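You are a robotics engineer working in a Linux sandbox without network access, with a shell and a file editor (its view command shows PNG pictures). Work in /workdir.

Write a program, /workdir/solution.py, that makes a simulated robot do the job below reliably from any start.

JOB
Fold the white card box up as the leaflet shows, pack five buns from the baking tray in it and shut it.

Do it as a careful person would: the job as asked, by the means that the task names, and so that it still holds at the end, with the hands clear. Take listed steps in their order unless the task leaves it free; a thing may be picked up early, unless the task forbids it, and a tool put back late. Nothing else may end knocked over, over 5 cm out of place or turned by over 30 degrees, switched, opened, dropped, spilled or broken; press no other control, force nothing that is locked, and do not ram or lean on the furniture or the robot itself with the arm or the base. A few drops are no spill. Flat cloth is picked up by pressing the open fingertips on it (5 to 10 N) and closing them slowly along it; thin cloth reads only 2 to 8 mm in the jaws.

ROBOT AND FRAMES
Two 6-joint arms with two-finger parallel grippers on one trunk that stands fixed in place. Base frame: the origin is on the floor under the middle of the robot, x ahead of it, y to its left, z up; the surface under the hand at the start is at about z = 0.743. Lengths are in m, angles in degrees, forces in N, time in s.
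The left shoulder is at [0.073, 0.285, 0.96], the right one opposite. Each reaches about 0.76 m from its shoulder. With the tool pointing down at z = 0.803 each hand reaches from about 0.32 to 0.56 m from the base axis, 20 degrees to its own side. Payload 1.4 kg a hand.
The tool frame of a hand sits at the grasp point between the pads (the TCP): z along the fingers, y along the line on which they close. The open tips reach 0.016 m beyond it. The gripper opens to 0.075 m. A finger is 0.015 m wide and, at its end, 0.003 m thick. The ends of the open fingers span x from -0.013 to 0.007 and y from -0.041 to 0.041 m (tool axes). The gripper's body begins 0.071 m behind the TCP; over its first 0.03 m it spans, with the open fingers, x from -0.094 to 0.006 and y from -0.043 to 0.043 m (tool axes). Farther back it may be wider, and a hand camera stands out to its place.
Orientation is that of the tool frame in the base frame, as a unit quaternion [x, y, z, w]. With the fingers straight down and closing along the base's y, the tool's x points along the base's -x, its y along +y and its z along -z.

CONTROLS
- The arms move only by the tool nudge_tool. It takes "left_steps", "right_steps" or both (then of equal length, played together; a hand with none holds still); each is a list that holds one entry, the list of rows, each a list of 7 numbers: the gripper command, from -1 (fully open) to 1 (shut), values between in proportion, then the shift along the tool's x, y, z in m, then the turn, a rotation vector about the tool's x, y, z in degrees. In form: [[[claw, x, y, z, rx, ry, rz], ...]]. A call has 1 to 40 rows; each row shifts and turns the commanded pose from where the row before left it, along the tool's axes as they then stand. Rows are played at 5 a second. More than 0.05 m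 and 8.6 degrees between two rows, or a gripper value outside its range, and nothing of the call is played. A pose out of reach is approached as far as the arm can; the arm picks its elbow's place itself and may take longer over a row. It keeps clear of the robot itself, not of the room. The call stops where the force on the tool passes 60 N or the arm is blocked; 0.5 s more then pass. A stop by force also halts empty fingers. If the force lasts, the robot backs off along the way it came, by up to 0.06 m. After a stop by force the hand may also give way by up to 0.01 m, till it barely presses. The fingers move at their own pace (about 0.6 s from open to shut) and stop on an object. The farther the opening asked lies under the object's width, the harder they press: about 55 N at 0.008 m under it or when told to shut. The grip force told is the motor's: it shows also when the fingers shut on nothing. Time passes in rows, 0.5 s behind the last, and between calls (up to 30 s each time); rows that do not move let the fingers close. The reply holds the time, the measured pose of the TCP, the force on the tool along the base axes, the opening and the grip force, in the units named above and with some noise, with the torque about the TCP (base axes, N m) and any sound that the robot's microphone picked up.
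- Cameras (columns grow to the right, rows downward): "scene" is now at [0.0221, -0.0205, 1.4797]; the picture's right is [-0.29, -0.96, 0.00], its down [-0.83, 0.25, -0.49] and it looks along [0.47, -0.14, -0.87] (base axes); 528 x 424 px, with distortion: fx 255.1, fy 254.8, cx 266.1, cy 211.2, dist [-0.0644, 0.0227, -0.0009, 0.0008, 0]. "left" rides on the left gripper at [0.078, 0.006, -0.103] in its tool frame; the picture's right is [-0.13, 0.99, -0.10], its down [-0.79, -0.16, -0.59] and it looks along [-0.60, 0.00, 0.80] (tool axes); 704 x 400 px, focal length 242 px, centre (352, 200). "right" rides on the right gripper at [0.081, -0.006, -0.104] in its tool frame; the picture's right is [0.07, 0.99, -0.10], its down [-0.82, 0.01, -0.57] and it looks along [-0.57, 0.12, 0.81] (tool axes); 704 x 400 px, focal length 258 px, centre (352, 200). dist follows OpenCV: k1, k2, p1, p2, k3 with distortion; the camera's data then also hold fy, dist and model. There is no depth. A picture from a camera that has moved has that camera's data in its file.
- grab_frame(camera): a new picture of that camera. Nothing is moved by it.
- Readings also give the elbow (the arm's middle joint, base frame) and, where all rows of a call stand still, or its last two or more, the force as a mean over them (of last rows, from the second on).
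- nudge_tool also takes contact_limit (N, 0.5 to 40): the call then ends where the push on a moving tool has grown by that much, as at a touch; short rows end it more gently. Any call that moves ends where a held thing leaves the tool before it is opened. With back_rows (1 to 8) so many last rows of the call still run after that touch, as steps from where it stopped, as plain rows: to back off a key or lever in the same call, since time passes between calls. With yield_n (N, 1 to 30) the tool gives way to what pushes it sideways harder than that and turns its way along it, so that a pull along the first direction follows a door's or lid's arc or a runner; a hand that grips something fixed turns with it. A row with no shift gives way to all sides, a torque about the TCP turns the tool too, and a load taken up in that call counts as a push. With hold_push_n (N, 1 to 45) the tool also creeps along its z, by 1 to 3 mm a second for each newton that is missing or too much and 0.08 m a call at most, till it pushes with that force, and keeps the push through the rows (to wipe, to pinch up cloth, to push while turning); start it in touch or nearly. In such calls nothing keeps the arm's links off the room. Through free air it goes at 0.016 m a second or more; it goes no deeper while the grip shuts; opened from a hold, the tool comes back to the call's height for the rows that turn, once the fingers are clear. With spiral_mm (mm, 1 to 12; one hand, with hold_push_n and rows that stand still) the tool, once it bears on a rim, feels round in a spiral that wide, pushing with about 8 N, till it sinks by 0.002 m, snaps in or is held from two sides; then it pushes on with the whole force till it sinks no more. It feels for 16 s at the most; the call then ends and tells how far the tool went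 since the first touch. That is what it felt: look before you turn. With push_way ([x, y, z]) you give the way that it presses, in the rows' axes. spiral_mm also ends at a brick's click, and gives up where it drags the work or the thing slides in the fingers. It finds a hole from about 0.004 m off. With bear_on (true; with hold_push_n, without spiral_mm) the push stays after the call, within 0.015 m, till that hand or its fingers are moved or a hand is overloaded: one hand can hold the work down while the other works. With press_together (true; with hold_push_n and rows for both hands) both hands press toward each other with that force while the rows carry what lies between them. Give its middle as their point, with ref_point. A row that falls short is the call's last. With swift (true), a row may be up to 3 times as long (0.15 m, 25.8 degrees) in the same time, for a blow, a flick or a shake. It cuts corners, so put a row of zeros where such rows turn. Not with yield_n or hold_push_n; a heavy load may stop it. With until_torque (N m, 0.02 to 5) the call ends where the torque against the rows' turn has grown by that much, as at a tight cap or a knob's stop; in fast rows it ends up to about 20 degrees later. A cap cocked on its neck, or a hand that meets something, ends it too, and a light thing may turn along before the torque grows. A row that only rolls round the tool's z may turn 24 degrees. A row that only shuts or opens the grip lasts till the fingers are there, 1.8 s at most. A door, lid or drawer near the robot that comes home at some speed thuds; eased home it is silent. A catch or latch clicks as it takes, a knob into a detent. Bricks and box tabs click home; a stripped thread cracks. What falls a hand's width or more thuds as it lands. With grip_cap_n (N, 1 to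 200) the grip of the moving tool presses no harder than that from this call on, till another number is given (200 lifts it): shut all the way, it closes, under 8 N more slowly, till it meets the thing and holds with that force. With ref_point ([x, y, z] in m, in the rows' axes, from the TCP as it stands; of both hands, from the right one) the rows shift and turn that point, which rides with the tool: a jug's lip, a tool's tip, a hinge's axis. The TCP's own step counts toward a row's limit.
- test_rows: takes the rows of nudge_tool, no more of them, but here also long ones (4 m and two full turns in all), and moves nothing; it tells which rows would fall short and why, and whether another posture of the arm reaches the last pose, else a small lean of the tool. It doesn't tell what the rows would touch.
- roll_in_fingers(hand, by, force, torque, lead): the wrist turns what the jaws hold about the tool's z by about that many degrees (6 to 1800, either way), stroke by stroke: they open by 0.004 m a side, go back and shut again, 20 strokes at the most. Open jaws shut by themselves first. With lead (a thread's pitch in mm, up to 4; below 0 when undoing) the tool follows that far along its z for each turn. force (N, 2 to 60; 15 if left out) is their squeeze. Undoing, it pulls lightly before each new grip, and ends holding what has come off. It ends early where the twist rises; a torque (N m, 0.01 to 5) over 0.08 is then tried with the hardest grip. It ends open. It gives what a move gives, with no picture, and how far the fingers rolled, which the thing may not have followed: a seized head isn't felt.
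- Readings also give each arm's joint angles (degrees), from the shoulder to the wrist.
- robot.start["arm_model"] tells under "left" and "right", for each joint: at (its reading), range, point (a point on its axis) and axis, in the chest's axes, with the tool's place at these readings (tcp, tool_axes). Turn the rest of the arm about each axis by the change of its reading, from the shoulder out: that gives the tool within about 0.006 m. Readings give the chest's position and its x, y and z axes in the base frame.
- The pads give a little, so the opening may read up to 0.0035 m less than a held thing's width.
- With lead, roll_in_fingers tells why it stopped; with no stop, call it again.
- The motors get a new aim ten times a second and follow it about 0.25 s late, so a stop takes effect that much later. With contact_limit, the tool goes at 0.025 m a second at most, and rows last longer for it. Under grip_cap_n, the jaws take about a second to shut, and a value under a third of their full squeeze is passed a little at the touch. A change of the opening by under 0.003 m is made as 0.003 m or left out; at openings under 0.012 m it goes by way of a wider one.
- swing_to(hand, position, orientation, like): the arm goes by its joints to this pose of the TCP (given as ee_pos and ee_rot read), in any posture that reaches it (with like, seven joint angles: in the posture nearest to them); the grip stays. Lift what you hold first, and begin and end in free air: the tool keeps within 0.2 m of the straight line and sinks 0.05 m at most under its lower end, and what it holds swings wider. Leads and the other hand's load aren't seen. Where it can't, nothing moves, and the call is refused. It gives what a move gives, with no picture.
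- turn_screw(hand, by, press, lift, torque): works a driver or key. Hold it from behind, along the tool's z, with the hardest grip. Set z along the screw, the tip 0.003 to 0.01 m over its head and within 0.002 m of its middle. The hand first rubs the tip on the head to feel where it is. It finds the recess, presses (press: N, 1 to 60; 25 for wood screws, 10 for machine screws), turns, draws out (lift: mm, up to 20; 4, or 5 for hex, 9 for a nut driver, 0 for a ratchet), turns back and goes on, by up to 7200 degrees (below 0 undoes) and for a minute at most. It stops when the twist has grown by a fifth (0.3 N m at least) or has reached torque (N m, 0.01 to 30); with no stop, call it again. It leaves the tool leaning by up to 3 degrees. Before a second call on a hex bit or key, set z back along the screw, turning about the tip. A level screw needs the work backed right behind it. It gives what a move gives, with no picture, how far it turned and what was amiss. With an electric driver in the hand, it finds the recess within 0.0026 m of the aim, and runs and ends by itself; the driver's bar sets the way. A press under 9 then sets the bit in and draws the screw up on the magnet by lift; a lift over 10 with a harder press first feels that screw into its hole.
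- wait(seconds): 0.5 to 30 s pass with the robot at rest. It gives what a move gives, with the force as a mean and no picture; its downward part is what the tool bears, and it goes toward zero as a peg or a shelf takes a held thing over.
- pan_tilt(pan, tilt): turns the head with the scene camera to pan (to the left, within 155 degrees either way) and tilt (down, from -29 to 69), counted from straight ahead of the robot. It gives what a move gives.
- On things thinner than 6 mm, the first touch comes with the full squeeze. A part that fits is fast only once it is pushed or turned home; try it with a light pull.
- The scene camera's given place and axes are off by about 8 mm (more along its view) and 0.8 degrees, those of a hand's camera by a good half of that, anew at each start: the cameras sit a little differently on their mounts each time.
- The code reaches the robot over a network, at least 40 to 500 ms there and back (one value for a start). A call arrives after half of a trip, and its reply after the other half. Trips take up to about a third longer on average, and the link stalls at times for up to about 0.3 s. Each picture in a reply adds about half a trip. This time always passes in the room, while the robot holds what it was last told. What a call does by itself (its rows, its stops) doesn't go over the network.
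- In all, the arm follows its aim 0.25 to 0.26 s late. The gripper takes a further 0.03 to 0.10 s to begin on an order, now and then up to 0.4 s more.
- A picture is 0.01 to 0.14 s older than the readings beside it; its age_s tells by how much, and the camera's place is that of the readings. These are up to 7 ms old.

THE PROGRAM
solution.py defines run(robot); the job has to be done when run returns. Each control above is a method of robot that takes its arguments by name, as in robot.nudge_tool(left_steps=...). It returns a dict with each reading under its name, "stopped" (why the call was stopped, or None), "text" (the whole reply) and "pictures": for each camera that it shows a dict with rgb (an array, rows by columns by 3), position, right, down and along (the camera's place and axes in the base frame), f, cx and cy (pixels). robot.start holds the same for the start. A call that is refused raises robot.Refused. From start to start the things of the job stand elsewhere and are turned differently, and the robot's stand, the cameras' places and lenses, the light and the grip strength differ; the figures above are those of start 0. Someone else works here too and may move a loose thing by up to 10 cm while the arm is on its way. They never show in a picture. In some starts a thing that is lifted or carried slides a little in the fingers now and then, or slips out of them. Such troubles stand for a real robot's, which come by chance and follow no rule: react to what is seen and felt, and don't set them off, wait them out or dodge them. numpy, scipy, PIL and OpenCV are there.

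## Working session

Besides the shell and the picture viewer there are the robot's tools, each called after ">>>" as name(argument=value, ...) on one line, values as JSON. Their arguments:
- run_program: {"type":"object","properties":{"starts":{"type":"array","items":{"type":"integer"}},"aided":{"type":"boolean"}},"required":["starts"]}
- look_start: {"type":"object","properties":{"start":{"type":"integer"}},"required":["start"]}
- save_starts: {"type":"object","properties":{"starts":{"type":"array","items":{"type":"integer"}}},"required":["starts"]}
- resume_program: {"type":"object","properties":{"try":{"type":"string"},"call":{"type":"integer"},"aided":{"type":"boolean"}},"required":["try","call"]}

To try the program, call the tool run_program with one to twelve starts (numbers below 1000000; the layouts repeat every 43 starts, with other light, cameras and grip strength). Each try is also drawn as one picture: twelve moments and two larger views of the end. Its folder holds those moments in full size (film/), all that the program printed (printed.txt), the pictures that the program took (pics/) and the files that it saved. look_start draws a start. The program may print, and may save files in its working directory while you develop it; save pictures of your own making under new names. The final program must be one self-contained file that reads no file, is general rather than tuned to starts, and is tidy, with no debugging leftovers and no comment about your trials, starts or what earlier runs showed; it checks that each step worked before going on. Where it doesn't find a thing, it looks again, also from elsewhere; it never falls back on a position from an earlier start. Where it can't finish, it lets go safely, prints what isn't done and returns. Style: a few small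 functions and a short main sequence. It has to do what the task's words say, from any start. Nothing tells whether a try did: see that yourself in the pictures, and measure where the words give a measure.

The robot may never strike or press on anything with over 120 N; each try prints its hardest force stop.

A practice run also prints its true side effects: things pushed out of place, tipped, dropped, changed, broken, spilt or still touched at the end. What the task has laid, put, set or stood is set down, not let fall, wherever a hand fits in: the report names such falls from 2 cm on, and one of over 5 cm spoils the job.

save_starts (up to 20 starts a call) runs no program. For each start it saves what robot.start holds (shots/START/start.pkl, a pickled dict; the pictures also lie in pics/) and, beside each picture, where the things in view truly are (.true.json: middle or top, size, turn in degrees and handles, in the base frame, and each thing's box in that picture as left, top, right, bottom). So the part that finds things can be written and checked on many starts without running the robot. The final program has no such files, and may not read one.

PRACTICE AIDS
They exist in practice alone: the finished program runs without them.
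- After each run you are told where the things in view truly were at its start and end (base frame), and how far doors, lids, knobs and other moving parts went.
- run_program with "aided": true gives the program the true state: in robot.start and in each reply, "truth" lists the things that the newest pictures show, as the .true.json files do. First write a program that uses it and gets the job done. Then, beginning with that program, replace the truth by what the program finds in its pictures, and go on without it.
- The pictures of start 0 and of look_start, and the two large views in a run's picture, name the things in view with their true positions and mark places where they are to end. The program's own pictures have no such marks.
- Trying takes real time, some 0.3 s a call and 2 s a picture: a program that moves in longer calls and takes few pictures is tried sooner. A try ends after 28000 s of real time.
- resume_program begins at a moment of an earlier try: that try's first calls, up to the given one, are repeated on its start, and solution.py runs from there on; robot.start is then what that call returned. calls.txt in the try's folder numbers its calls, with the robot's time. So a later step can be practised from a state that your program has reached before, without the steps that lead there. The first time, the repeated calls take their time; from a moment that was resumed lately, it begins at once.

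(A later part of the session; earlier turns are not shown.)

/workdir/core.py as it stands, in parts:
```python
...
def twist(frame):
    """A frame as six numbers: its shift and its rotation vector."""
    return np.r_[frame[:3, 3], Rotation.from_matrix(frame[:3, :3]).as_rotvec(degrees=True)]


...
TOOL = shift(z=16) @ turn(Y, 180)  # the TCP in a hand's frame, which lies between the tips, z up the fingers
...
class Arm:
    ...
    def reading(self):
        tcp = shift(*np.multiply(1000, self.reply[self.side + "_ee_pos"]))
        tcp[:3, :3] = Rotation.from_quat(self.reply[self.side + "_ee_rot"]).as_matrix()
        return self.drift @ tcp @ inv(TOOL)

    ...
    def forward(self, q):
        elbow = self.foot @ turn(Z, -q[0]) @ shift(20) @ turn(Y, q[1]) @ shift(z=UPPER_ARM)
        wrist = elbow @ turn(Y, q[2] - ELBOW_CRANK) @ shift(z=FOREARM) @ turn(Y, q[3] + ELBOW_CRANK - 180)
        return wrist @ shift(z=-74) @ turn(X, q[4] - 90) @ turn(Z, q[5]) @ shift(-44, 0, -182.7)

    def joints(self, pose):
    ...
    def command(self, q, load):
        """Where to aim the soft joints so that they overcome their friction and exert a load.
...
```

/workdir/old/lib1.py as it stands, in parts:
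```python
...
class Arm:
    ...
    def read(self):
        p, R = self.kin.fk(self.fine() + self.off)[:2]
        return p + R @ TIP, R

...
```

```bash
cd /workdir && cat t47.py | head -40; cat > blk.py <<'E'
import sys,glob,pickle
exec(''.join(open(f).read() for f in ['core.py','see.py','fold.py','buns.py','job.py']))
np.set_printoptions(precision=1,suppress=True,linewidth=170)
class R: pass
rows=[]
for pre in sys.argv[1:]:
  for d in sorted(glob.glob(f'runs/{pre}*')):
    log=pickle.load(open(d+'/log.pkl','rb'))
    prev=None
    for l in log:
        if l['call']!='nudge_tool': continue
        st=pickle.loads(l['state'])
        r=R(); r.start=st['start']
        a=Arm(r,'left'); a.__dict__.update(st['left']); a.reply=l
        if norm(a.load[:,3])<30: continue
        q=a.joints(a.aim); c=a.command(q,a.load)
        free=a.forward(q-a.offsets)
        dq=a.joints(c)-(q-a.offsets)
        rows.append((d[5:],st['n'],'blocked' in (l['stopped'] or ''),norm(((c-free)@TOOL)[:3,3]),norm(((c-a.reading())@TOOL)[:3,3]),dq,norm(twist(inv(c)@free)[3:]),l['stopped'],norm(a.load[:,3])))
pickle.dump(rows,open('blk.pkl','wb'))
for f in (3,4,6):
  for b in (0,1):
    v=np.array([r[f] for r in rows if r[2]==b and (b or not r[7])]); print(f,b,len(v),np.percentile(v,[0,5,25,50,75,90,95,99,100]))
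for j in range(6):
  for b in (0,1):
    v=np.array([abs(r[5][j]) for r in rows if r[2]==b and (b or not r[7])]); print('j',j,b,len(v),np.percentile(v,[0,5,25,50,75,90,95,99,100]))
E
python3 blk.py 104
```

```text
exec(open('off.py').read())
def arms(run,n):
    log=pickle.load(open(f'runs/{run}/log.pkl','rb'))
    for l in log:
        st=pickle.loads(l['state'])
        if st['n']==n: break
    A={}
    for k in ('left','right'):
        A[k]=Arm(types.SimpleNamespace(start=st['start']),k);A[k].__dict__.update(st[k])
    A['left'].other,A['right'].other=A['right'],A['left']
    box=Box(np.eye(4));box.__dict__.update(st['box'])
    TRUE.clear();TRUE.update(st['true'])
    return A['left'],A['right'],box,l
if __name__=='__main__' and len(sys.argv)==1:
  for n in (1173,1195):
    L,R,box,l=arms('092_start14',n)
    print(R.limits.T,R.body,twist(R.drift))
    print(R.aim, R.joints(R.aim)-R.offsets, R.room(R.aim), l['right_joint angles'])
    bun=carry(box.pose,[-72,-437,15]);others=carry(box.pose,[[0,-381,15],[74,-305,15],[-7,-299,15],[25,-439,15]])
    h=hand_on(R,box,bun,74,others,range(-180,180,10),20,76)
    print(h)
    for a in (-16,0,16):
        p=shift(z=13)@h@shift(0,a);print(a,R.joints(p)-R.offsets,R.room(p),R.ease([p]))
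3 0 3300 [ 43.6  69.4  83.5  97.7 123.8 194.5 199.2 201.7 204.1]
3 1 37 [180.8 184.3 190.1 192.6 193.5 194.4 194.9 195.3 195.4]
4 0 3300 [ 38.2  63.4  78.4  89.5 112.2 178.5 184.6 188.9 196.3]
4 1 37 [184.5 186.3 193.  194.9 197.2 198.3 199.2 199.9 200.1]
6 0 3300 [ 2.5  7.1 12.8 13.7 21.6 35.7 37.8 38.6 39.5]
6 1 37 [32.8 33.9 34.5 34.9 35.5 36.2 36.8 37.3 37.4]
j 0 0 3300 [0.  0.1 0.1 0.2 0.5 1.  1.2 1.3 1.8]
j 0 1 37 [0.2 0.2 0.4 0.5 0.7 0.9 1.  1.1 1.1]
j 1 0 3300 [ 4.7  6.1  7.5  8.2  9.7 11.9 13.3 14.3 15.6]
j 1 1 37 [13.2 13.3 13.9 14.4 14.8 14.9 15.  15.2 15.2]
j 2 0 3300 [ 0.   1.4  3.1  4.5  6.1  7.   8.   8.9 10.2]
j 2 1 37 [ 8.7  9.4 10.  10.1 10.2 10.2 10.2 10.2 10.2]
j 3 0 3300 [ 0.   0.6  4.5 11.3 15.2 23.1 23.8 23.8 23.8]
j 3 1 37 [ 6.8  7.6  8.4  9.3 10.  11.3 12.1 12.5 12.5]
j 4 0 3300 [ 0.   0.6  4.4  7.2 11.7 12.7 15.1 23.8 23.8]
j 4 1 37 [6.4 7.  7.4 7.7 7.9 8.1 8.1 8.1 8.1]
j 5 0 3300 [0.  0.3 1.  3.7 3.8 4.4 4.9 6.7 7.1]
j 5 1 37 [1.8 1.9 2.1 2.3 2.5 2.6 2.7 2.8 2.9]
```

```bash
cd /workdir && cat > blk2.py <<'E'
import pickle,numpy as np
np.set_printoptions(precision=1,suppress=True,linewidth=170)
rows=pickle.load(open('blk.pkl','rb'))
import collections
g=collections.defaultdict(list)
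for r in rows:
    if r[3]>170: g[(int(abs(r[5][1])),int(abs(r[5][2])))].append(r[2])
print('j1\\j2',*range(4,12),sep='\t')
for a in range(9,17): print(a,*[f"{sum(g[a,b])}/{len(g[a,b])}" if g[a,b] else '-' for b in range(4,12)],sep='\t')
for r in rows:
    if abs(r[5][2])>8.4 and r[0] not in('104_start46',) : print(r[0],r[1],r[2],f"{r[3]:.0f} {r[4]:.0f}",r[5],f"{r[8]:.0f}")
E
python3 blk2.py | head -90
```

```text
j1\j2	4	5	6	7	8	9	10	11
9	-	-	0/26	0/45	-	-	-	-
10	-	-	0/3	0/18	0/1	-	-	-
11	-	-	0/1	0/15	0/4	-	-	-
12	-	-	-	-	0/22	-	-	-
13	-	-	-	-	2/43	2/19	6/6	-
14	-	-	-	-	0/30	5/16	20/21	-
15	-	-	-	-	0/6	0/1	2/2	-
16	-	-	-	-	-	-	-	-
104_start45 77 False 195 183 [ 0.3 13.3  8.7 11.6 -8.9  3.1] 49
104_start45 104 False 171 160 [ 0.4 13.8  8.6  3.4 -7.6  1.8] 49
104_start45 106 False 189 177 [ 0.4 13.8  9.   8.4 -8.3  2.7] 49
104_start45 108 False 195 183 [ 0.4 12.8  8.7 12.4 -8.4  3.3] 49
104_start45 1049 False 187 175 [-0.6 13.9  8.7  8.  -6.9  1.6] 49
104_start45 1051 False 195 182 [-0.6 12.9  8.5 12.4 -5.1  2.4] 49
104_start45 1076 False 172 160 [-0.9 14.3  8.6  2.3 -8.3  0.7] 49
104_start45 1078 False 185 171 [-0.9 14.3  8.9  6.1 -7.4  1.4] 49
104_start45 1080 False 195 181 [-0.8 13.6  9.  10.7 -5.9  2.1] 49
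104_start45 1082 False 194 181 [-0.8 12.2  8.4 13.8 -4.2  2.6] 49
104_start48 305 False 191 184 [ 0.1 14.3  8.8  6.4 -7.7  2.1] 49
104_start48 307 False 197 191 [ 0.1 13.4  8.6 10.8 -7.   2.7] 49
104_start48 958 False 189 181 [-0.4 13.9  8.7  7.8 -7.4  1.7] 49
104_start48 960 False 197 184 [-0.4 13.   8.5 12.1 -6.3  2.4] 49
104_start49 190 False 184 174 [-0.  13.8  8.6  6.4 -7.9  1.7] 49
104_start49 192 False 196 186 [-0.  13.3  8.7 11.1 -7.4  2.4] 49
104_start49 755 False 185 174 [-0.5 13.8  8.6  7.2 -7.4  1.6] 49
104_start49 757 False 196 184 [-0.4 13.1  8.6 11.7 -6.3  2.4] 49
104_start52 290 False 184 175 [ 0.1 13.6  8.6  6.3 -7.5  2. ] 49
104_start52 292 False 200 190 [ 0.1 13.4  8.9 11.2 -7.4  2.9] 49
104_start52 317 False 169 158 [-0.2 13.9  8.5  0.6 -7.9  0.9] 49
104_start52 319 False 181 170 [-0.1 13.9  8.9  4.5 -7.9  1.6] 49
104_start52 321 False 200 188 [-0.1 13.9  9.4  9.8 -7.7  2.5] 49
104_start52 323 False 199 183 [-0.  12.4  8.8 13.4 -6.7  3.1] 49
104_start52 346 False 169 163 [-0.  14.2  8.7 -0.4 -8.1  0.9] 50
104_start52 348 False 184 163 [-0.  14.2  9.3  5.1 -8.   1.8] 50
104_start52 350 False 199 166 [-0.  14.2  9.7  9.4 -7.9  2.5] 50
104_start52 378 False 176 165 [ 0.  13.7  8.7  3.9 -7.9  1.5] 49
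104_start52 380 False 195 183 [ 0.  13.7  9.2  9.2 -7.8  2.4] 49
104_start52 382 False 199 187 [ 0.  12.6  8.8 13.2 -7.   3. ] 49
104_start52 405 False 165 157 [-0.3 14.   8.6 -0.4 -8.1  0.8] 50
104_start52 407 False 178 161 [-0.2 14.   9.1  4.1 -8.   1.5] 50
104_start52 409 False 192 160 [-0.2 14.   9.4  8.1 -7.9  2.2] 50
104_start52 437 False 175 168 [ 0.  13.7  8.6  3.5 -7.9  1.2] 49
104_start52 439 False 193 186 [ 0.  13.7  9.1  8.7 -7.8  2.1] 49
104_start52 441 False 199 191 [ 0.  12.7  8.8 12.8 -7.1  2.7] 49
104_start52 464 False 166 156 [-0.4 13.8  8.6  0.3 -8.   0.6] 50
104_start52 466 False 174 164 [-0.4 13.8  8.9  3.2 -8.   1.1] 50
104_start52 468 False 188 175 [-0.4 13.8  9.3  7.2 -7.9  1.8] 50
104_start52 470 False 199 174 [-0.3 13.2  9.3 12.  -7.3  2.5] 50
104_start52 472 False 198 162 [-0.3 11.7  8.7 15.1 -6.3  2.9] 50
104_start53 177 False 201 189 [-0.1 13.3  8.8 11.6 -7.7  2.6] 49
104_start53 750 False 185 171 [-0.5 13.3  8.5  8.1 -7.   1.7] 49
104_start53 752 False 200 185 [-0.5 12.7  8.6 13.2 -5.5  2.5] 49
104_start53 777 False 169 157 [-0.7 13.6  8.4  2.1 -8.3  0.8] 49
104_start53 779 False 182 169 [-0.7 13.6  8.8  5.9 -7.6  1.4] 49
104_start53 781 False 200 186 [-0.7 13.6  9.2 10.9 -6.5  2.2] 49
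104_start53 783 False 199 186 [-0.7 12.1  8.6 14.3 -4.8  2.7] 49
104_start55 203 False 180 167 [ 0.1 14.3  8.5  1.4 -7.9  1. ] 49
104_start55 205 False 197 183 [ 0.1 14.3  8.9  6.5 -7.8  1.9] 49
104_start55 207 False 203 190 [ 0.1 13.4  8.7 10.9 -7.2  2.6] 49
104_start55 812 False 180 164 [-0.4 14.2  8.5  2.  -8.2  0.8] 49
104_start55 814 False 197 181 [-0.4 14.2  8.9  7.1 -7.5  1.6] 49
104_start55 816 False 203 186 [-0.4 13.2  8.7 11.4 -6.3  2.3] 49
104_start55 839 False 176 160 [-0.4 14.6  8.6 -1.  -8.6  0.5] 49
104_start55 841 False 183 167 [-0.6 14.6  8.8  1.6 -8.3  0.8] 49
104_start55 843 False 195 178 [-0.6 14.6  9.2  5.5 -7.7  1.4] 49
104_start55 845 False 203 187 [-0.6 13.8  9.1 10.1 -6.7  2.1] 49
104_start55 847 False 201 185 [-0.5 12.4  8.6 13.4 -5.3  2.6] 49
104_start61 228 False 183 170 [ 0.1 14.6  8.6  1.  -7.7  1.2] 49
104_start61 230 False 200 186 [ 0.1 14.6  9.   6.1 -7.6  2. ] 49
104_start61 232 False 204 191 [ 0.1 13.5  8.8 10.5 -7.   2.7] 49
104_start61 1002 False 183 168 [-0.4 14.4  8.6  2.  -8.2  0.8] 49
104_start61 1004 False 200 185 [-0.4 14.4  9.1  7.2 -7.5  1.6] 49
104_start61 1006 False 203 188 [-0.4 13.3  8.8 11.3 -6.2  2.3] 49
104_start63 916 False 189 177 [-0.5 13.9  8.6  7.6 -7.2  1.6] 49
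104_start63 918 False 197 184 [-0.5 13.1  8.5 11.9 -5.7  2.3] 49
104_start70 203 False 177 168 [-0.1 14.3  8.5  1.5 -8.   1.1] 49
104_start70 205 False 193 184 [-0.1 14.3  8.9  6.7 -7.8  1.9] 49
104_start70 207 False 198 189 [-0.1 13.3  8.7 11.  -7.1  2.6] 49
104_start70 767 False 177 166 [-0.5 14.2  8.5  2.2 -8.2  0.8] 49
104_start70 769 False 194 182 [-0.5 14.2  8.9  7.3 -7.4  1.6] 49
104_start70 771 False 198 185 [-0.4 13.2  8.6 11.5 -6.1  2.3] 49
104_start70 794 False 174 161 [-0.5 14.7  8.6 -0.9 -8.6  0.5] 49
104_start70 796 False 181 167 [-0.6 14.7  8.8  1.8 -8.3  0.8] 49
104_start70 798 False 192 178 [-0.6 14.7  9.2  5.7 -7.7  1.4] 49
104_start70 800 False 198 184 [-0.6 13.8  9.  10.2 -6.5  2.1] 49
104_start70 802 False 197 183 [-0.6 12.3  8.5 13.4 -5.1  2.6] 49
104_start71 188 False 188 177 [-0.3 15.6  8.6 -2.4 -8.3  0.1] 49
104_start71 190 False 197 186 [-0.3 15.6  8.9  1.5 -8.1  0.8] 49
104_start71 192 False 203 191 [-0.3 14.9  8.9  6.4 -7.4  1.5] 49
```

```bash
cd /workdir && cat > blk2.py <<'E'
import pickle,numpy as np
np.set_printoptions(precision=1,suppress=True,linewidth=170)
rows=pickle.load(open('blk.pkl','rb'))
for i,r in enumerate(rows):
    if (r[2] or rows[min(i+1,len(rows)-1)][2]) and (r[0]!='104_start46' or r[1]<420) and r[1]<1100: print(r[0],r[1],r[2],f"{r[3]:.0f} {r[4]:.0f} rot {r[6]:.0f}",r[5],f"{r[8]:.0f}",(r[7] or '')[:12])
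E
python3 blk2.py | head -40; grep -m1 blocked runs/104_start46/notes.txt; grep -n 'stopped on its way' runs/104_start78/notes.txt | head -4
```

```text
104_start46 367 False 190 176 rot 32 [-0.3 15.   9.7  5.9 -8.1  1.6] 50 
104_start46 369 True 195 197 rot 34 [-0.3 14.8  9.8  8.  -7.9  2. ] 50 stopped in r
104_start46 382 False 95 90 rot 7 [ -0.1   9.9   4.6 -10.8  -5.8  -1.1] 36 
104_start46 384 True 195 198 rot 34 [-0.4 15.2 10.1  7.5 -8.1  2.1] 51 stopped in r
104_start46 397 False 94 88 rot 7 [ -0.1   9.9   4.6 -10.3  -5.8  -1.2] 36 
104_start46 399 True 194 197 rot 35 [-0.4 14.8 10.1  8.7 -7.8  2.2] 51 stopped in r
104_start46 412 False 93 86 rot 7 [-0.   9.8  4.6 -9.8 -6.  -0.9] 36 
104_start46 414 True 193 196 rot 35 [-0.3 14.5 10.   9.3 -7.8  2.4] 51 stopped in r
104_start78 205 False 182 172 rot 30 [-0.2 13.8  8.7  6.4 -7.9  1.6] 49 
104_start78 207 True 195 199 rot 35 [-0.2 13.3  8.8 11.2 -7.4  2.4] 49 stopped in r
104_start78 957 False 184 175 rot 30 [-0.8 14.6  9.3  5.2 -7.9  1.3] 50 
104_start78 959 True 194 200 rot 35 [-0.8 14.2  9.5  9.9 -6.9  2. ] 50 stopped in r
104_start78 972 False 99 92 rot 9 [-0.1 10.   4.8 -8.5 -6.9 -0.8] 36 
104_start78 974 True 190 192 rot 33 [-0.9 14.9  9.8  6.8 -7.3  1.8] 50 stopped in r
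104_start78 987 False 95 90 rot 8 [ -0.1   9.8   4.6 -10.   -7.2  -1.2] 36 
104_start78 989 True 194 198 rot 35 [-1.  15.  10.2  8.4 -7.6  2. ] 51 stopped in r
104_start78 1002 False 94 88 rot 8 [ 0.   9.8  4.6 -9.6 -6.9 -1.1] 36 
104_start78 1004 True 193 197 rot 35 [-0.9 14.6 10.1  9.4 -7.1  2.2] 51 stopped in r
104_start78 1017 False 93 86 rot 9 [-0.   9.7  4.6 -9.2 -6.8 -0.8] 36 
104_start78 1019 True 193 194 rot 36 [-0.9 14.4 10.1 10.  -7.   2.5] 51 stopped in r
104_start78 1032 False 90 86 rot 8 [ -0.1   9.6   4.5 -10.6  -7.   -1. ] 36 
104_start78 1034 True 190 194 rot 35 [-0.9 14.7 10.2  8.3 -7.7  2.2] 51 stopped in r
104_start78 1047 False 91 83 rot 9 [ 0.1  9.5  4.6 -8.8 -6.9 -0.7] 36 
104_start78 1049 True 193 192 rot 36 [-0.7 14.1 10.1 10.5 -7.3  2.6] 51 stopped in r
104_start78 1062 False 86 80 rot 7 [  0.1   9.3   4.4 -10.3  -6.7  -0.9] 36 
104_start78 1064 True 188 193 rot 35 [-0.6 14.3 10.2  8.8 -7.7  2.4] 51 stopped in r
104_start78 1079 False 190 180 rot 35 [-0.6 14.3 10.2  9.5 -7.8  2.5] 51 
104_start78 1081 True 192 194 rot 37 [-0.7 13.4 10.  12.  -7.   2.8] 51 stopped in r
104_start78 1094 False 84 77 rot 8 [ 0.1  9.1  4.4 -9.4 -6.7 -0.8] 36 
104_start78 1096 True 191 191 rot 36 [-0.6 14.1 10.2 10.1 -7.7  2.6] 51 stopped in r
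369 491s l [108  48   3] err [ 1  3  3  1 -1  0] w 61.2/53 | 376 273 737 -1 Rs5 stops so far: 1 stopped in row 3 (left hand): the arm was blocked (hand on something outside); the commanded pose is now the measured one
109:  ?? fail left was stopped on its way ['raise_the_sides', 'crease', 'lever', 'go']
335:  ?? fail left was stopped on its way ['crease_the_front', 'crease', 'lever', 'go']
508:  ?? fail left was stopped on its way ['fold_the_wings_and_the_flap', 'crease', 'lever', 'go']
517:  ?? fail left was stopped on its way ['fold_the_wings_and_the_flap', 'crease', 'lever', 'go']
```

```bash
cd /workdir && sed -i 's/norm(a.load\[:,3\])))/norm(a.load[:,3]),a.joints(c),a.joints(a.reading()),(inv(a.drift)@c@TOOL)[:3,3],(inv(a.drift)@a.reading()@TOOL)[:3,3],l["left_force"]))/' blk.py && python3 blk.py 104 && cat > blk2.py <<'E'
import pickle,numpy as np
np.set_printoptions(precision=1,suppress=True,linewidth=170)
rows=pickle.load(open('blk.pkl','rb'))
for i,r in enumerate(rows):
    if r[2] and rows[i-1][3]>170: print('B',r[0],r[1],r[9]-rows[i-1][10],r[11],r[11]-rows[i-1][12],round(np.linalg.norm(r[11]-rows[i-1][12])),rows[i-1][13],r[9])
ok=[r for r in rows if not r[7]]
for key in (lambda r:r[4],lambda r:(r[9]-r[10])[2],lambda r:(r[9]-r[10])[1],lambda r:-r[11][2],lambda r:-r[11][0]*(r[4]>170)-999*(r[4]<=170),lambda r:-(r[11]-r[12])[0]):
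  print()
  for r in sorted(ok,key=key)[-4:]: print('o',r[0],r[1],r[9]-r[10],r[11],r[11]-r[12],round(r[4]),r[13],r[9])
E
python3 blk2.py
```

```text
3 0 3300 [ 43.6  69.4  83.5  97.7 123.8 194.5 199.2 201.7 204.1]
3 1 37 [180.8 184.3 190.1 192.6 193.5 194.4 194.9 195.3 195.4]
4 0 3300 [ 38.2  63.4  78.4  89.5 112.2 178.5 184.6 188.9 196.3]
4 1 37 [184.5 186.3 193.  194.9 197.2 198.3 199.2 199.9 200.1]
6 0 3300 [ 2.5  7.1 12.8 13.7 21.6 35.7 37.8 38.6 39.5]
6 1 37 [32.8 33.9 34.5 34.9 35.5 36.2 36.8 37.3 37.4]
j 0 0 3300 [0.  0.1 0.1 0.2 0.5 1.  1.2 1.3 1.8]
j 0 1 37 [0.2 0.2 0.4 0.5 0.7 0.9 1.  1.1 1.1]
j 1 0 3300 [ 4.7  6.1  7.5  8.2  9.7 11.9 13.3 14.3 15.6]
j 1 1 37 [13.2 13.3 13.9 14.4 14.8 14.9 15.  15.2 15.2]
j 2 0 3300 [ 0.   1.4  3.1  4.5  6.1  7.   8.   8.9 10.2]
j 2 1 37 [ 8.7  9.4 10.  10.1 10.2 10.2 10.2 10.2 10.2]
j 3 0 3300 [ 0.   0.6  4.5 11.3 15.2 23.1 23.8 23.8 23.8]
j 3 1 37 [ 6.8  7.6  8.4  9.3 10.  11.3 12.1 12.5 12.5]
j 4 0 3300 [ 0.   0.6  4.4  7.2 11.7 12.7 15.1 23.8 23.8]
j 4 1 37 [6.4 7.  7.4 7.7 7.9 8.1 8.1 8.1 8.1]
j 5 0 3300 [0.  0.3 1.  3.7 3.8 4.4 4.9 6.7 7.1]
j 5 1 37 [1.8 1.9 2.1 2.3 2.5 2.6 2.7 2.8 2.9]
B 104_start46 369 [-0.2 12.5 12.1  4.1 -7.8  1.7] [311.5 301.5 660.9] [-161.3  -18.8  -82.3] 182 [17.3, -0.2, 44.8] [  1.   64.8  96.1  54.3  77.3 -86.5]
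B 104_start78 207 [ 0.1  9.8 14.3  3.6 -7.2  2.1] [303.  299.  673.5] [-167.9  -20.1  -79. ] 187 [7.7, -1.4, 47.4] [  0.6  52.9 113.   39.3  75.8 -88.8]
B 104_start78 959 [-0.7  9.7 16.   3.1 -6.2  1.4] [298.2 356.1 672.6] [-165.4  -50.   -77.1] 189 [9.6, -0.6, 45.8] [-12.5  59.1 103.4  51.7  76.4 -98.5]
B 104_start78 1081 [-0.9 10.6 13.2  7.5 -6.6  1.5] [263.5 354.1 692.7] [-164.4  -54.1  -57. ] 182 [15.8, 1.5, 44.8] [-13.6  56.3 108.2  54.2  76.8 -93.1]
B 104_start78 1113 [-0.7 10.1 14.1  7.4 -6.6  1.4] [251.7 353.1 697.1] [-167.   -58.6  -52.4] 185 [4.6, -1.8, 46.0] [-14.4  54.6 111.5  52.9  76.5 -92. ]
B 104_start78 1190 [-0.4  9.8 14.6  7.5 -7.3  1.7] [233.6 349.9 704. ] [-168.6  -65.1  -46.3] 187 [12.9, 2.4, 46.3] [-14.9  51.9 116.5  50.7  76.4 -89.6]
B 104_start78 1270 [-0.9  9.5 13.9  4.2 -7.7  1.7] [299.5 358.4 674.4] [-157.3  -54.7  -77.3] 184 [2.5, -2.7, 47.7] [-13.6  52.7 112.6  41.   75.5 -98.2]

o 104_start46 1334 [-0.7  6.3  6.5 23.4 -1.1  3.6] [270.7 361.4 683. ] [-176.8  -41.3  -66.1] 193 [10.2, 0.2, 19.1] [-13.8  38.1 138.9  12.5  78.5 -95.3]
o 104_start46 690 [-0.6  6.6  6.8 23.1 -4.3  3.5] [250.8 314.1 687.2] [-183.2   -6.1  -62.1] 193 [9.6, -0.3, 19.6] [  0.9  35.5 145.1   8.1  80.9 -85.8]
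o 104_start78 284 [-0.4  7.1  6.8 22.4 -3.8  3. ] [264.4 311.8 686.9] [-182.    -7.6  -67. ] 194 [6.3, 0.2, 21.0] [  0.2  36.3 142.   10.3  79.5 -87.1]
o 104_start46 667 [-0.3  6.4  6.5 24.5 -3.8  3.7] [250.4 312.7 687.3] [-186.    -5.9  -62.5] 196 [9.7, -0.5, 20.1] [  1.   35.4 145.2   8.1  80.6 -86.1]

o 104_start52 468 [-0.5 12.4  9.5  5.8 -7.2  1.2] [321.7 299.2 668.9] [-151.8  -12.3  -85.3] 175 [9.4, -2.0, 44.8] [  2.1  56.5 106.1  45.2  78.3 -98.7]
o 104_start78 930 [-1.1 12.5  9.5  8.5 -7.6  1.1] [300.1 355.5 672.9] [-156.2  -49.7  -78.8] 182 [11.1, -1.4, 43.9] [-12.6  55.9 108.   46.3  76.  -98.7]
o 104_start78 1079 [-0.7 13.7  9.8  8.9 -7.1  1.4] [269.6 353.3 684.3] [-158.3  -54.9  -65.4] 180 [15.8, 1.5, 44.8] [-13.4  59.4 104.8  55.6  76.3 -93.3]
o 104_start78 957 [-0.4 13.4  9.8  4.1 -6.6  1. ] [321.5 358.5 659.9] [-142.1  -47.6  -89.8] 175 [9.6, -0.6, 45.8] [-12.2  62.8  97.2  52.7  76.  -98.9]

o 104_start46 367 [-0.3 14.3  9.   4.7 -7.9  1.4] [321.5 301.  654.5] [-151.3  -19.3  -88.7] 176 [17.3, -0.2, 44.8] [  1.   66.7  93.1  54.9  77.1 -86.8]
o 104_start71 190 [-0.3 14.4  8.6  2.  -7.4  0.4] [405.  289.9 626.1] [-137.7  -14.7 -123.8] 186 [12.1, -0.9, 43.6] [  2.1  71.8  80.3  50.6  76.1 -92.1]
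o 104_start71 188 [-0.1 14.4  8.2 -1.5 -7.5 -0.2] [425.9 288.6 618.6] [-119.3  -17.1 -129.4] 177 [5.9, -0.7, 43.9] [  2.2  75.4  73.3  52.7  76.  -92.7]
o 104_start46 336 [-0.2 14.7  6.9  1.1 -7.4  0.1] [355.4 299.7 641.6] [-123.9  -18.  -101.3] 161 [10.6, -0.5, 45.4] [  1.3  68.4  88.5  52.3  77.4 -87.9]

o 104_start71 190 [-0.3 14.4  8.6  2.  -7.4  0.4] [405.  289.9 626.1] [-137.7  -14.7 -123.8] 186 [12.1, -0.9, 43.6] [  2.1  71.8  80.3  50.6  76.1 -92.1]
o 104_start71 839 [-0.  13.6  8.1 -4.9 -8.  -0.4] [426.6 352.7 622.9] [ -95.5  -37.2 -124.4] 161 [8.7, 0.0, 44.5] [ -7.7  73.2  76.1  51.1  76.3 -99.4]
o 104_start71 188 [-0.1 14.4  8.2 -1.5 -7.5 -0.2] [425.9 288.6 618.6] [-119.3  -17.1 -129.4] 177 [5.9, -0.7, 43.9] [  2.2  75.4  73.3  52.7  76.  -92.7]
o 104_start71 186 [-0.2 14.1  8.5 -5.8 -7.4 -0.6] [446.  287.3 611.1] [-100.8  -16.7 -135.1] 169 [1.1, -0.5, 43.2] [  2.3  79.   66.2  54.8  76.  -93.2]

o 104_start46 738 [-0.4  6.3  5.3 23.2 -3.7  3.6] [231.5 316.2 687.4] [-170.9   -6.5  -54.5] 180 [3.9, -1.0, 23.4] [  0.9  33.7 151.3   2.2  81.5 -85.9]
o 104_start63 156 [-0.1  7.6  5.  21.7 -5.8  3.7] [228.5 329.4 683.4] [-166.7  -13.4  -58.3] 177 [-5.6, -3.2, 41.0] [  1.1  35.5 151.8  -1.5  86.4 -77.8]
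o 104_start78 357 [-0.4  6.3  5.7 21.5 -4.5  3.6] [228.2 312.2 697.5] [-166.6  -10.2  -54.2] 176 [1.6, -0.1, 28.2] [  0.3  29.9 152.8   4.3  79.5 -87.6]
o 104_start78 359 [-0.5  6.4  6.  21.2 -4.5  3.5] [226.4 312.4 696.7] [-168.1   -9.9  -54.9] 177 [3.8, -0.7, 26.5] [  0.2  30.  153.3   3.7  79.6 -87.7]

o 104_start78 284 [-0.4  7.1  6.8 22.4 -3.8  3. ] [264.4 311.8 686.9] [-182.    -7.6  -67. ] 194 [6.3, 0.2, 21.0] [  0.2  36.3 142.   10.3  79.5 -87.1]
o 104_start46 665 [-0.5  8.2  7.  20.7 -5.2  2.9] [255.8 309.6 692.4] [-182.1   -9.1  -57.5] 191 [7.5, -2.4, 28.0] [  1.1  38.4 136.7  20.7  79.7 -86.5]
o 104_start46 690 [-0.6  6.6  6.8 23.1 -4.3  3.5] [250.8 314.1 687.2] [-183.2   -6.1  -62.1] 193 [9.6, -0.3, 19.6] [  0.9  35.5 145.1   8.1  80.9 -85.8]
o 104_start46 667 [-0.3  6.4  6.5 24.5 -3.8  3.7] [250.4 312.7 687.3] [-186.    -5.9  -62.5] 196 [9.7, -0.5, 20.1] [  1.   35.4 145.2   8.1  80.6 -86.1]
```

```bash
cd /workdir && cat strokes.py | head -30; python3 strokes.py 104_start46 0 760 | cut -c1-170; python3 strokes.py 104_start78 880 1400 | cut -c1-170
```

```text
# one line per lever stroke: width/angle(lateral error) per stage
import sys,pickle,re,numpy as np
exec(open('off.py').read())
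run=sys.argv[1];lo,hi=(int(sys.argv[2]),int(sys.argv[3])) if len(sys.argv)>2 else (0,99999)
cur=None;ang={}
for line in open(f'runs/{run}/notes.txt'):
    w=line.split()
    if w[0].isdigit(): n=int(w[0])
    if w[0].isdigit() and '|' in line:
        for k,v in re.findall(r' ([A-Za-z]{2,3})(-?\d+)',line.split('|')[1]): ang[k]=int(v)
    if not lo<=n<=hi: continue
    if w[0]=='approach': cur=[];a0=dict(ang);n0=n
    elif w[0].isdigit() and cur is not None and 'err' in line:
        e=[int(v) for v in re.search(r'err \[(.*?)\]',line)[1].split()]
        cur.append((float(re.search(r' w ([\d.]+)',line)[1]),dict(ang),e))
    elif w[0]=='look' and cur:
        ks=['Ls','Rs','fw','iw','fl','Lw','Rw']
        k=max(ks,key=lambda k:max(c[1].get(k,0) for c in cur)-min([c[1].get(k,0) for c in cur]+[a0.get(k,0)]))
        ax,sg={'Ls':(0,-1),'Rs':(0,1),'fw':(1,-1),'iw':(1,-1),'fl':(1,1),'Lw':(0,-1),'Rw':(0,1)}[k]
        print(n0,k,*[f"{c[0]:.0f}/{c[1].get(k,0)}{'+%d'%c[1].get('wt',0) if k=='iw' else ''}({sg*c[2][ax]})" for c in cur[:7]],'->',cur[-1][1].get(k,0),*re.findall(k+r' (-?\d+)/',line));cur=None
    elif w[0] in('##','!!'): print(line.strip()[:150])
## 0 fetch_the_blank call 51 box 417 189 737 -9
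## 1 calibrate_the_left_arm call 62 box 417 189 737 -9
64 Ls 74/0(10) 65/0(10) 65/3(10) 65/8(8) 64/13(7) 61/13(5) 56/13(3) -> 13
95 Ls 75/13(9) 66/13(7) 66/3(7) 64/7(7) 64/13(6) 63/18(4) 55/4(1) -> 4
126 Ls 74/4(11) 68/4(12) 61/6(8) 61/10(8) 60/15(6) 60/20(5) 59/28(4) -> 20
157 Ls 75/20(11) 60/20(6) 57/38(3) 53/51(1) 46/56(7) 75/28(11) 75/28(0) -> 28
180 Ls 75/28(10) 60/31(5) 52/57(-2) 46/75(-3) 38/91(-4) 75/48(2) 75/48(-4) -> 48
203 Ls 75/48(10) 54/58(1) 36/92(-8) 23/118(-5) 18/129(-1) 18/130(1) 75/74(4) -> 74
235 Ls 75/74(11) 52/80(2) 40/121(-3) 31/136(-2) 27/138(2) 27/138(3) 74/81(6) -> 81
269 Ls 74/81(2) 68/81(3) 62/81(7) 55/81(9) 51/81(10) 47/81(10) 42/81(10) -> 81
300 Rs 74/0(-5) 65/0(-8) 65/2(-8) 63/7(-10) 62/12(-10) 57/12(-11) 52/12(-11) -> 12
331 Rs 74/12(-4) 62/12(-6) 60/4(-6) 60/8(-6) 59/13(-6) 58/17(-7) 52/3(-8) -> 3
362 Rs 75/3(-5) 65/3(-13) 61/5(1) 75/4(-11) 75/4(-2) 75/4(1) -> 4
379 Rs 74/4(-3) 55/5(2) 75/5(-12) 75/5(0) 75/5(0) -> 5
394 Rs 74/5(-4) 58/6(2) 75/5(-11) 75/5(0) 75/5(-1) -> 5
409 Ls 74/81(5) 58/81(-2) 75/81(11) 75/81(0) 75/81(1) -> 81
424 Ls 73/81(3) 55/81(-4) 75/81(12) 75/81(-1) 75/81(-1) -> 81
439 Ls 75/81(5) 61/81(0) 75/81(11) 75/81(1) 75/81(1) -> 81
454 Ls 74/81(3) 60/81(-2) 75/81(8) 75/81(1) 75/81(1) -> 81
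469 Ls 74/81(4) 57/81(-2) 75/81(11) 75/81(1) 75/81(-1) -> 81
484 Ls 75/81(5) 62/81(0) 75/81(11) 75/81(-1) 75/81(1) -> 81
508 Ls 74/81(-1) 55/81(-5) 74/81(9) 74/81(-1) 74/81(0) -> 81
523 Rs 75/5(-6) 63/6(-1) 75/5(-10) 75/5(-2) 75/5(-1) -> 5
538 Ls 74/81(2) 64/81(-5) 75/81(11) 75/81(0) 75/81(-1) -> 81
553 Ls 74/81(4) 58/81(-2) 75/81(10) 75/81(2) 75/81(0) -> 81
568 Ls 74/81(5) 59/81(-2) 75/81(11) 75/81(2) 75/81(0) -> 81
583 Ls 74/81(2) 60/81(-4) 74/81(9) 74/81(0) 74/81(0) -> 81
598 Ls 75/81(5) 60/81(-1) 75/81(12) 75/81(1) 75/81(2) -> 81
613 Ls 74/81(2) 56/81(-3) 74/81(11) 74/81(0) 74/81(1) -> 81
!! FAILED the right side would not fold ['raise_the_sides:1088', 'crease:779']
648 Rs 74/5(-3) 66/5(-4) 62/8(-6) 62/12(-6) 62/17(-8) 60/19(-8) 58/26(-7) -> 18
679 Rs 74/18(-4) 60/19(-8) 56/38(-9) 52/50(-7) 48/58(-4) 74/29(2) 74/29(1) -> 29
702 Rs 74/29(-7) 58/38(-12) 50/62(-14) 44/80(-15) 37/94(-15) 75/50(-2) 75/50(0) -> 50
725 Rs 75/50(-6) 56/55(-12) 34/95(-21) 24/119(-15) 19/129(-10) 19/129(-9) 75/74(3) -> 74
888 Ls 74/89(5) 73/89(4) 65/89(8) 60/89(11) 56/89(12) 52/89(12) 48/89(13) -> 89
919 Rw 74/0(-5) 73/0(-5) 65/0(-11) 65/6(-10) 64/11(-11) 58/11(-14) 54/11(-13) -> 11
950 Ls 73/89(1) 67/89(2) 59/89(6) 54/89(-6) 75/89(13) 75/89(-1) 75/89(2) -> 89
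969 Ls 75/89(5) 64/89(0) 75/89(12) 75/89(0) 75/89(1) -> 89
984 Ls 74/89(1) 61/89(-4) 75/89(11) 75/89(-1) 75/89(0) -> 89
999 Ls 74/89(2) 65/89(-3) 75/89(11) 75/89(0) 75/89(0) -> 89
1014 Ls 75/89(4) 69/89(0) 75/89(11) 75/89(-1) 75/89(1) -> 89
1029 Ls 74/89(1) 58/89(-4) 74/89(11) 74/89(0) 74/89(0) -> 89
1044 Rw 74/11(-7) 65/2(-2) 75/2(-13) 75/2(-3) 75/2(2) -> 2
1059 fl 74/44(-2) 67/43(0) 75/43(-3) 75/43(0) 75/43(3) -> 43
1074 Rw 74/2(-4) 68/2(-9) 63/5(2) 75/5(-14) 75/5(1) 75/5(0) -> 5
1091 Ls 74/89(6) 68/89(1) 75/89(10) 75/89(-1) 75/89(1) -> 89
1106 Ls 74/89(3) 66/89(7) 61/89(-5) 75/89(15) 75/89(-2) 75/89(0) -> 89
1123 Ls 75/89(4) 65/89(-1) 75/89(12) 75/89(0) 75/89(1) -> 89
1138 Ls 74/89(2) 65/89(-3) 75/89(7) 75/89(2) 75/89(2) -> 89
1153 Ls 74/89(2) 66/89(-3) 75/89(11) 75/89(1) 75/89(0) -> 89
1168 Ls 74/89(5) 66/89(-1) 75/89(11) 75/89(1) 75/89(-1) -> 89
1183 Ls 74/89(3) 66/89(5) 58/89(-6) 75/89(14) 75/89(0) 75/89(2) -> 89
1200 Ls 75/89(3) 62/89(0) 75/89(12) 75/89(0) 75/89(2) -> 89
1222 Ls 74/89(1) 61/89(-4) 75/89(12) 75/89(0) 75/89(-2) -> 89
!! FAILED the right lid wing would not fold ['fold_the_wings_and_the_flap:1132', 'crease:779']
1257 Rw 74/5(-5) 71/5(-5) 66/2(-8) 66/7(-9) 66/14(-11) 62/4(1) 75/4(-14) -> 4
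1280 Rw 75/4(-6) 68/4(-8) 66/6(-11) 66/11(-11) 65/19(-12) 64/25(-12) 63/36(-13) -> 30
1311 Rw 75/30(-7) 63/31(-10) 57/57(-15) 49/77(-16) 28/113(-21) 19/135(-16) 75/73(-1) -> 73
1336 Rw 75/73(-6) 53/77(-14) 41/120(-17) 22/161(-21) 18/160(-14) 18/160(-12) 75/91(2) -> 91
1368 Lw 75/0(12) 68/0(12) 65/4(9) 65/9(9) 65/15(8) 64/22(6) 62/32(5) -> 27
```

```bash
cd /workdir && grep -n '^##\|^!!' runs/104_start52/notes.txt | cut -c1-200; cat lk.py | head -30; cat latch.py | head -30
```

```text
11:## 0 fetch_the_blank call 21 box 415 258 748 11
17:## 1 calibrate_the_left_arm call 32 box 415 258 748 11
324:## 2 raise_the_sides call 610 box 349 284 748 -5 Ls82 Rs83
327:!! FAILED the left arm has no room for its work ['calibrate_the_right_arm:1093', 'go:283', '_fail:1413', 'fail:163']
343:## 3 calibrate_the_right_arm call 642 box 349 284 748 -5 Ls?82 Rs?83
382:## 4 fold_the_ears call 716 box 407 271 748 -4 Ls83 Rs83 LF83 RF82 LB88 RB?87
489:## 5 crease_the_front call 919 box 412 305 748 -6 Ls83 Rs83 LF83 RF82 LB88 RB87 fw22 iw77
586:!! FAILED the box is not to be seen ['lock_the_front:1124', 'look:594']
686:!! FAILED the tabs did not click home ['lock_the_front:1126']
import sys,re,glob
# compact view of the lock sweeps
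for d in sorted(glob.glob(f'runs/{sys.argv[1]}*')):
    if sys.argv[2:] and d.split('start')[1] not in sys.argv[2:]: continue
    on=False;ang={};cur=None
    for l in open(d+'/notes.txt'):
        if l.startswith('## 5'): on=True
        if l.startswith('## 6'): on=False
        if '|' in l:
            for k,v in re.findall(r' ([A-Za-z]{2,3})(-?\d+)',l.split('|')[1]): ang[k]=int(v)
        if not on: continue
        if 'approach' in l[:14]:
            cur=[];head=(d[9:],re.search(r'err \[(.*?)\]',l)[1].split()[1:3],[ang.get(k,0) for k in('Ls','Rs','fw','wt','iw')])
        elif cur is not None and re.match(r'\d+ \d+s r ',l):
            e=[int(v) for v in re.search(r'err \[(.*?)\]',l)[1].split()]
            cur.append(f"{ang.get('fw',0)},{ang.get('wt',0)},{ang.get('iw',0)}({e[1]},{e[2]})")
            if 'click' in l or len(cur)==69:
                print(*head,len(cur),'\n   ',*cur[4:27]);cur=None
exec(open('off.py').read())
import glob
for d in sorted(glob.glob('runs/'+sys.argv[1]+'*')):
    log=pickle.load(open(d+'/log.pkl','rb'));out=[]
    for i,l in enumerate(log):
        if l['call']=='nudge_tool':
            st=pickle.loads(l['state']);T=st['true']
            if 'wall top' in T and T['wall top']['now']>55:
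                a=[T[k]['now'] for k in ('front wall','wall top','inner wall')]
                y=49*-cos(a[0])-6.7*cos(a[0]+a[1])-48.7*cos(sum(a))
                out.append(f"w{1000*l['right_gripper_width']:.1f},F{l['right_force'][2]:.0f},g{l['right_grasp_force']:.0f}:{a[0]:.1f},{a[1]:.0f},y{y:.1f}")
                if 'click' in l['text']: break
    print(d[5:],len(out),*out[-int(sys.argv[2]):])
```

```bash
cd /workdir && grep -n '^##\|^!!' runs/104_start45/notes.txt | cut -c1-220
```

```text
25:## 0 fetch_the_blank call 51 box 382 285 738 18
31:## 1 calibrate_the_left_arm call 62 box 382 285 738 18
191:## 2 raise_the_sides call 367 box 377 293 738 -2 Ls85 Rs83 LF?-8 LB-8
197:## 3 calibrate_the_right_arm call 378 box 377 293 738 -2 Ls?85 Rs?83 LF-8 LB-8
213:!! FAILED the box is not to be seen ['fold_the_ears:1108', 'fold_ear:847', 'look:594']
250:## 4 fold_the_ears call 480 box 396 288 738 -3 Ls86 Rs83 LF82 RF82 LB87 RB?87
358:## 5 crease_the_front call 686 box 396 298 738 -4 Ls85 Rs83 LF82 RF82 LB87 RB87 fw22 wt16 iw68
451:!! FAILED the tabs did not click home ['lock_the_front:1126']
507:## 6 lock_the_front call 975 box 354 233 738 -23 Ls89 Rs89 LF?84 RF?90 LB87 RB87 fw?89 wt?86 iw?94
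668:## 7 fold_the_wings_and_the_flap call 1282 box 427 192 738 -1 Ls89 Rs?89 LF90 RF?90 LB87 RB87 fw?89 wt85 iw94 Lw93 Rw?92 fl?43
696:## 8 raise_the_back_wall call 1335 box 382 189 738 -5 Ls89 Rs89 LF?90 RF?90 LB88 RB87 fw?89 wt?85 iw?94 bw33 Lw93 Rw92 fl37
861:## 9 pack_the_buns call 1584 box 369 268 738 -25 Ls89 Rs?89 LF90 RF?90 LB84 RB84 fw?89 wt?85 iw?94 bw31 Lw93 Rw92 fl37
863:!! FAILED the right arm can't reach its work ['shut_the_lid:1172', 'approach:601', 'travel:266', 'to:248', '_fail:1413', 'fail:163']
```

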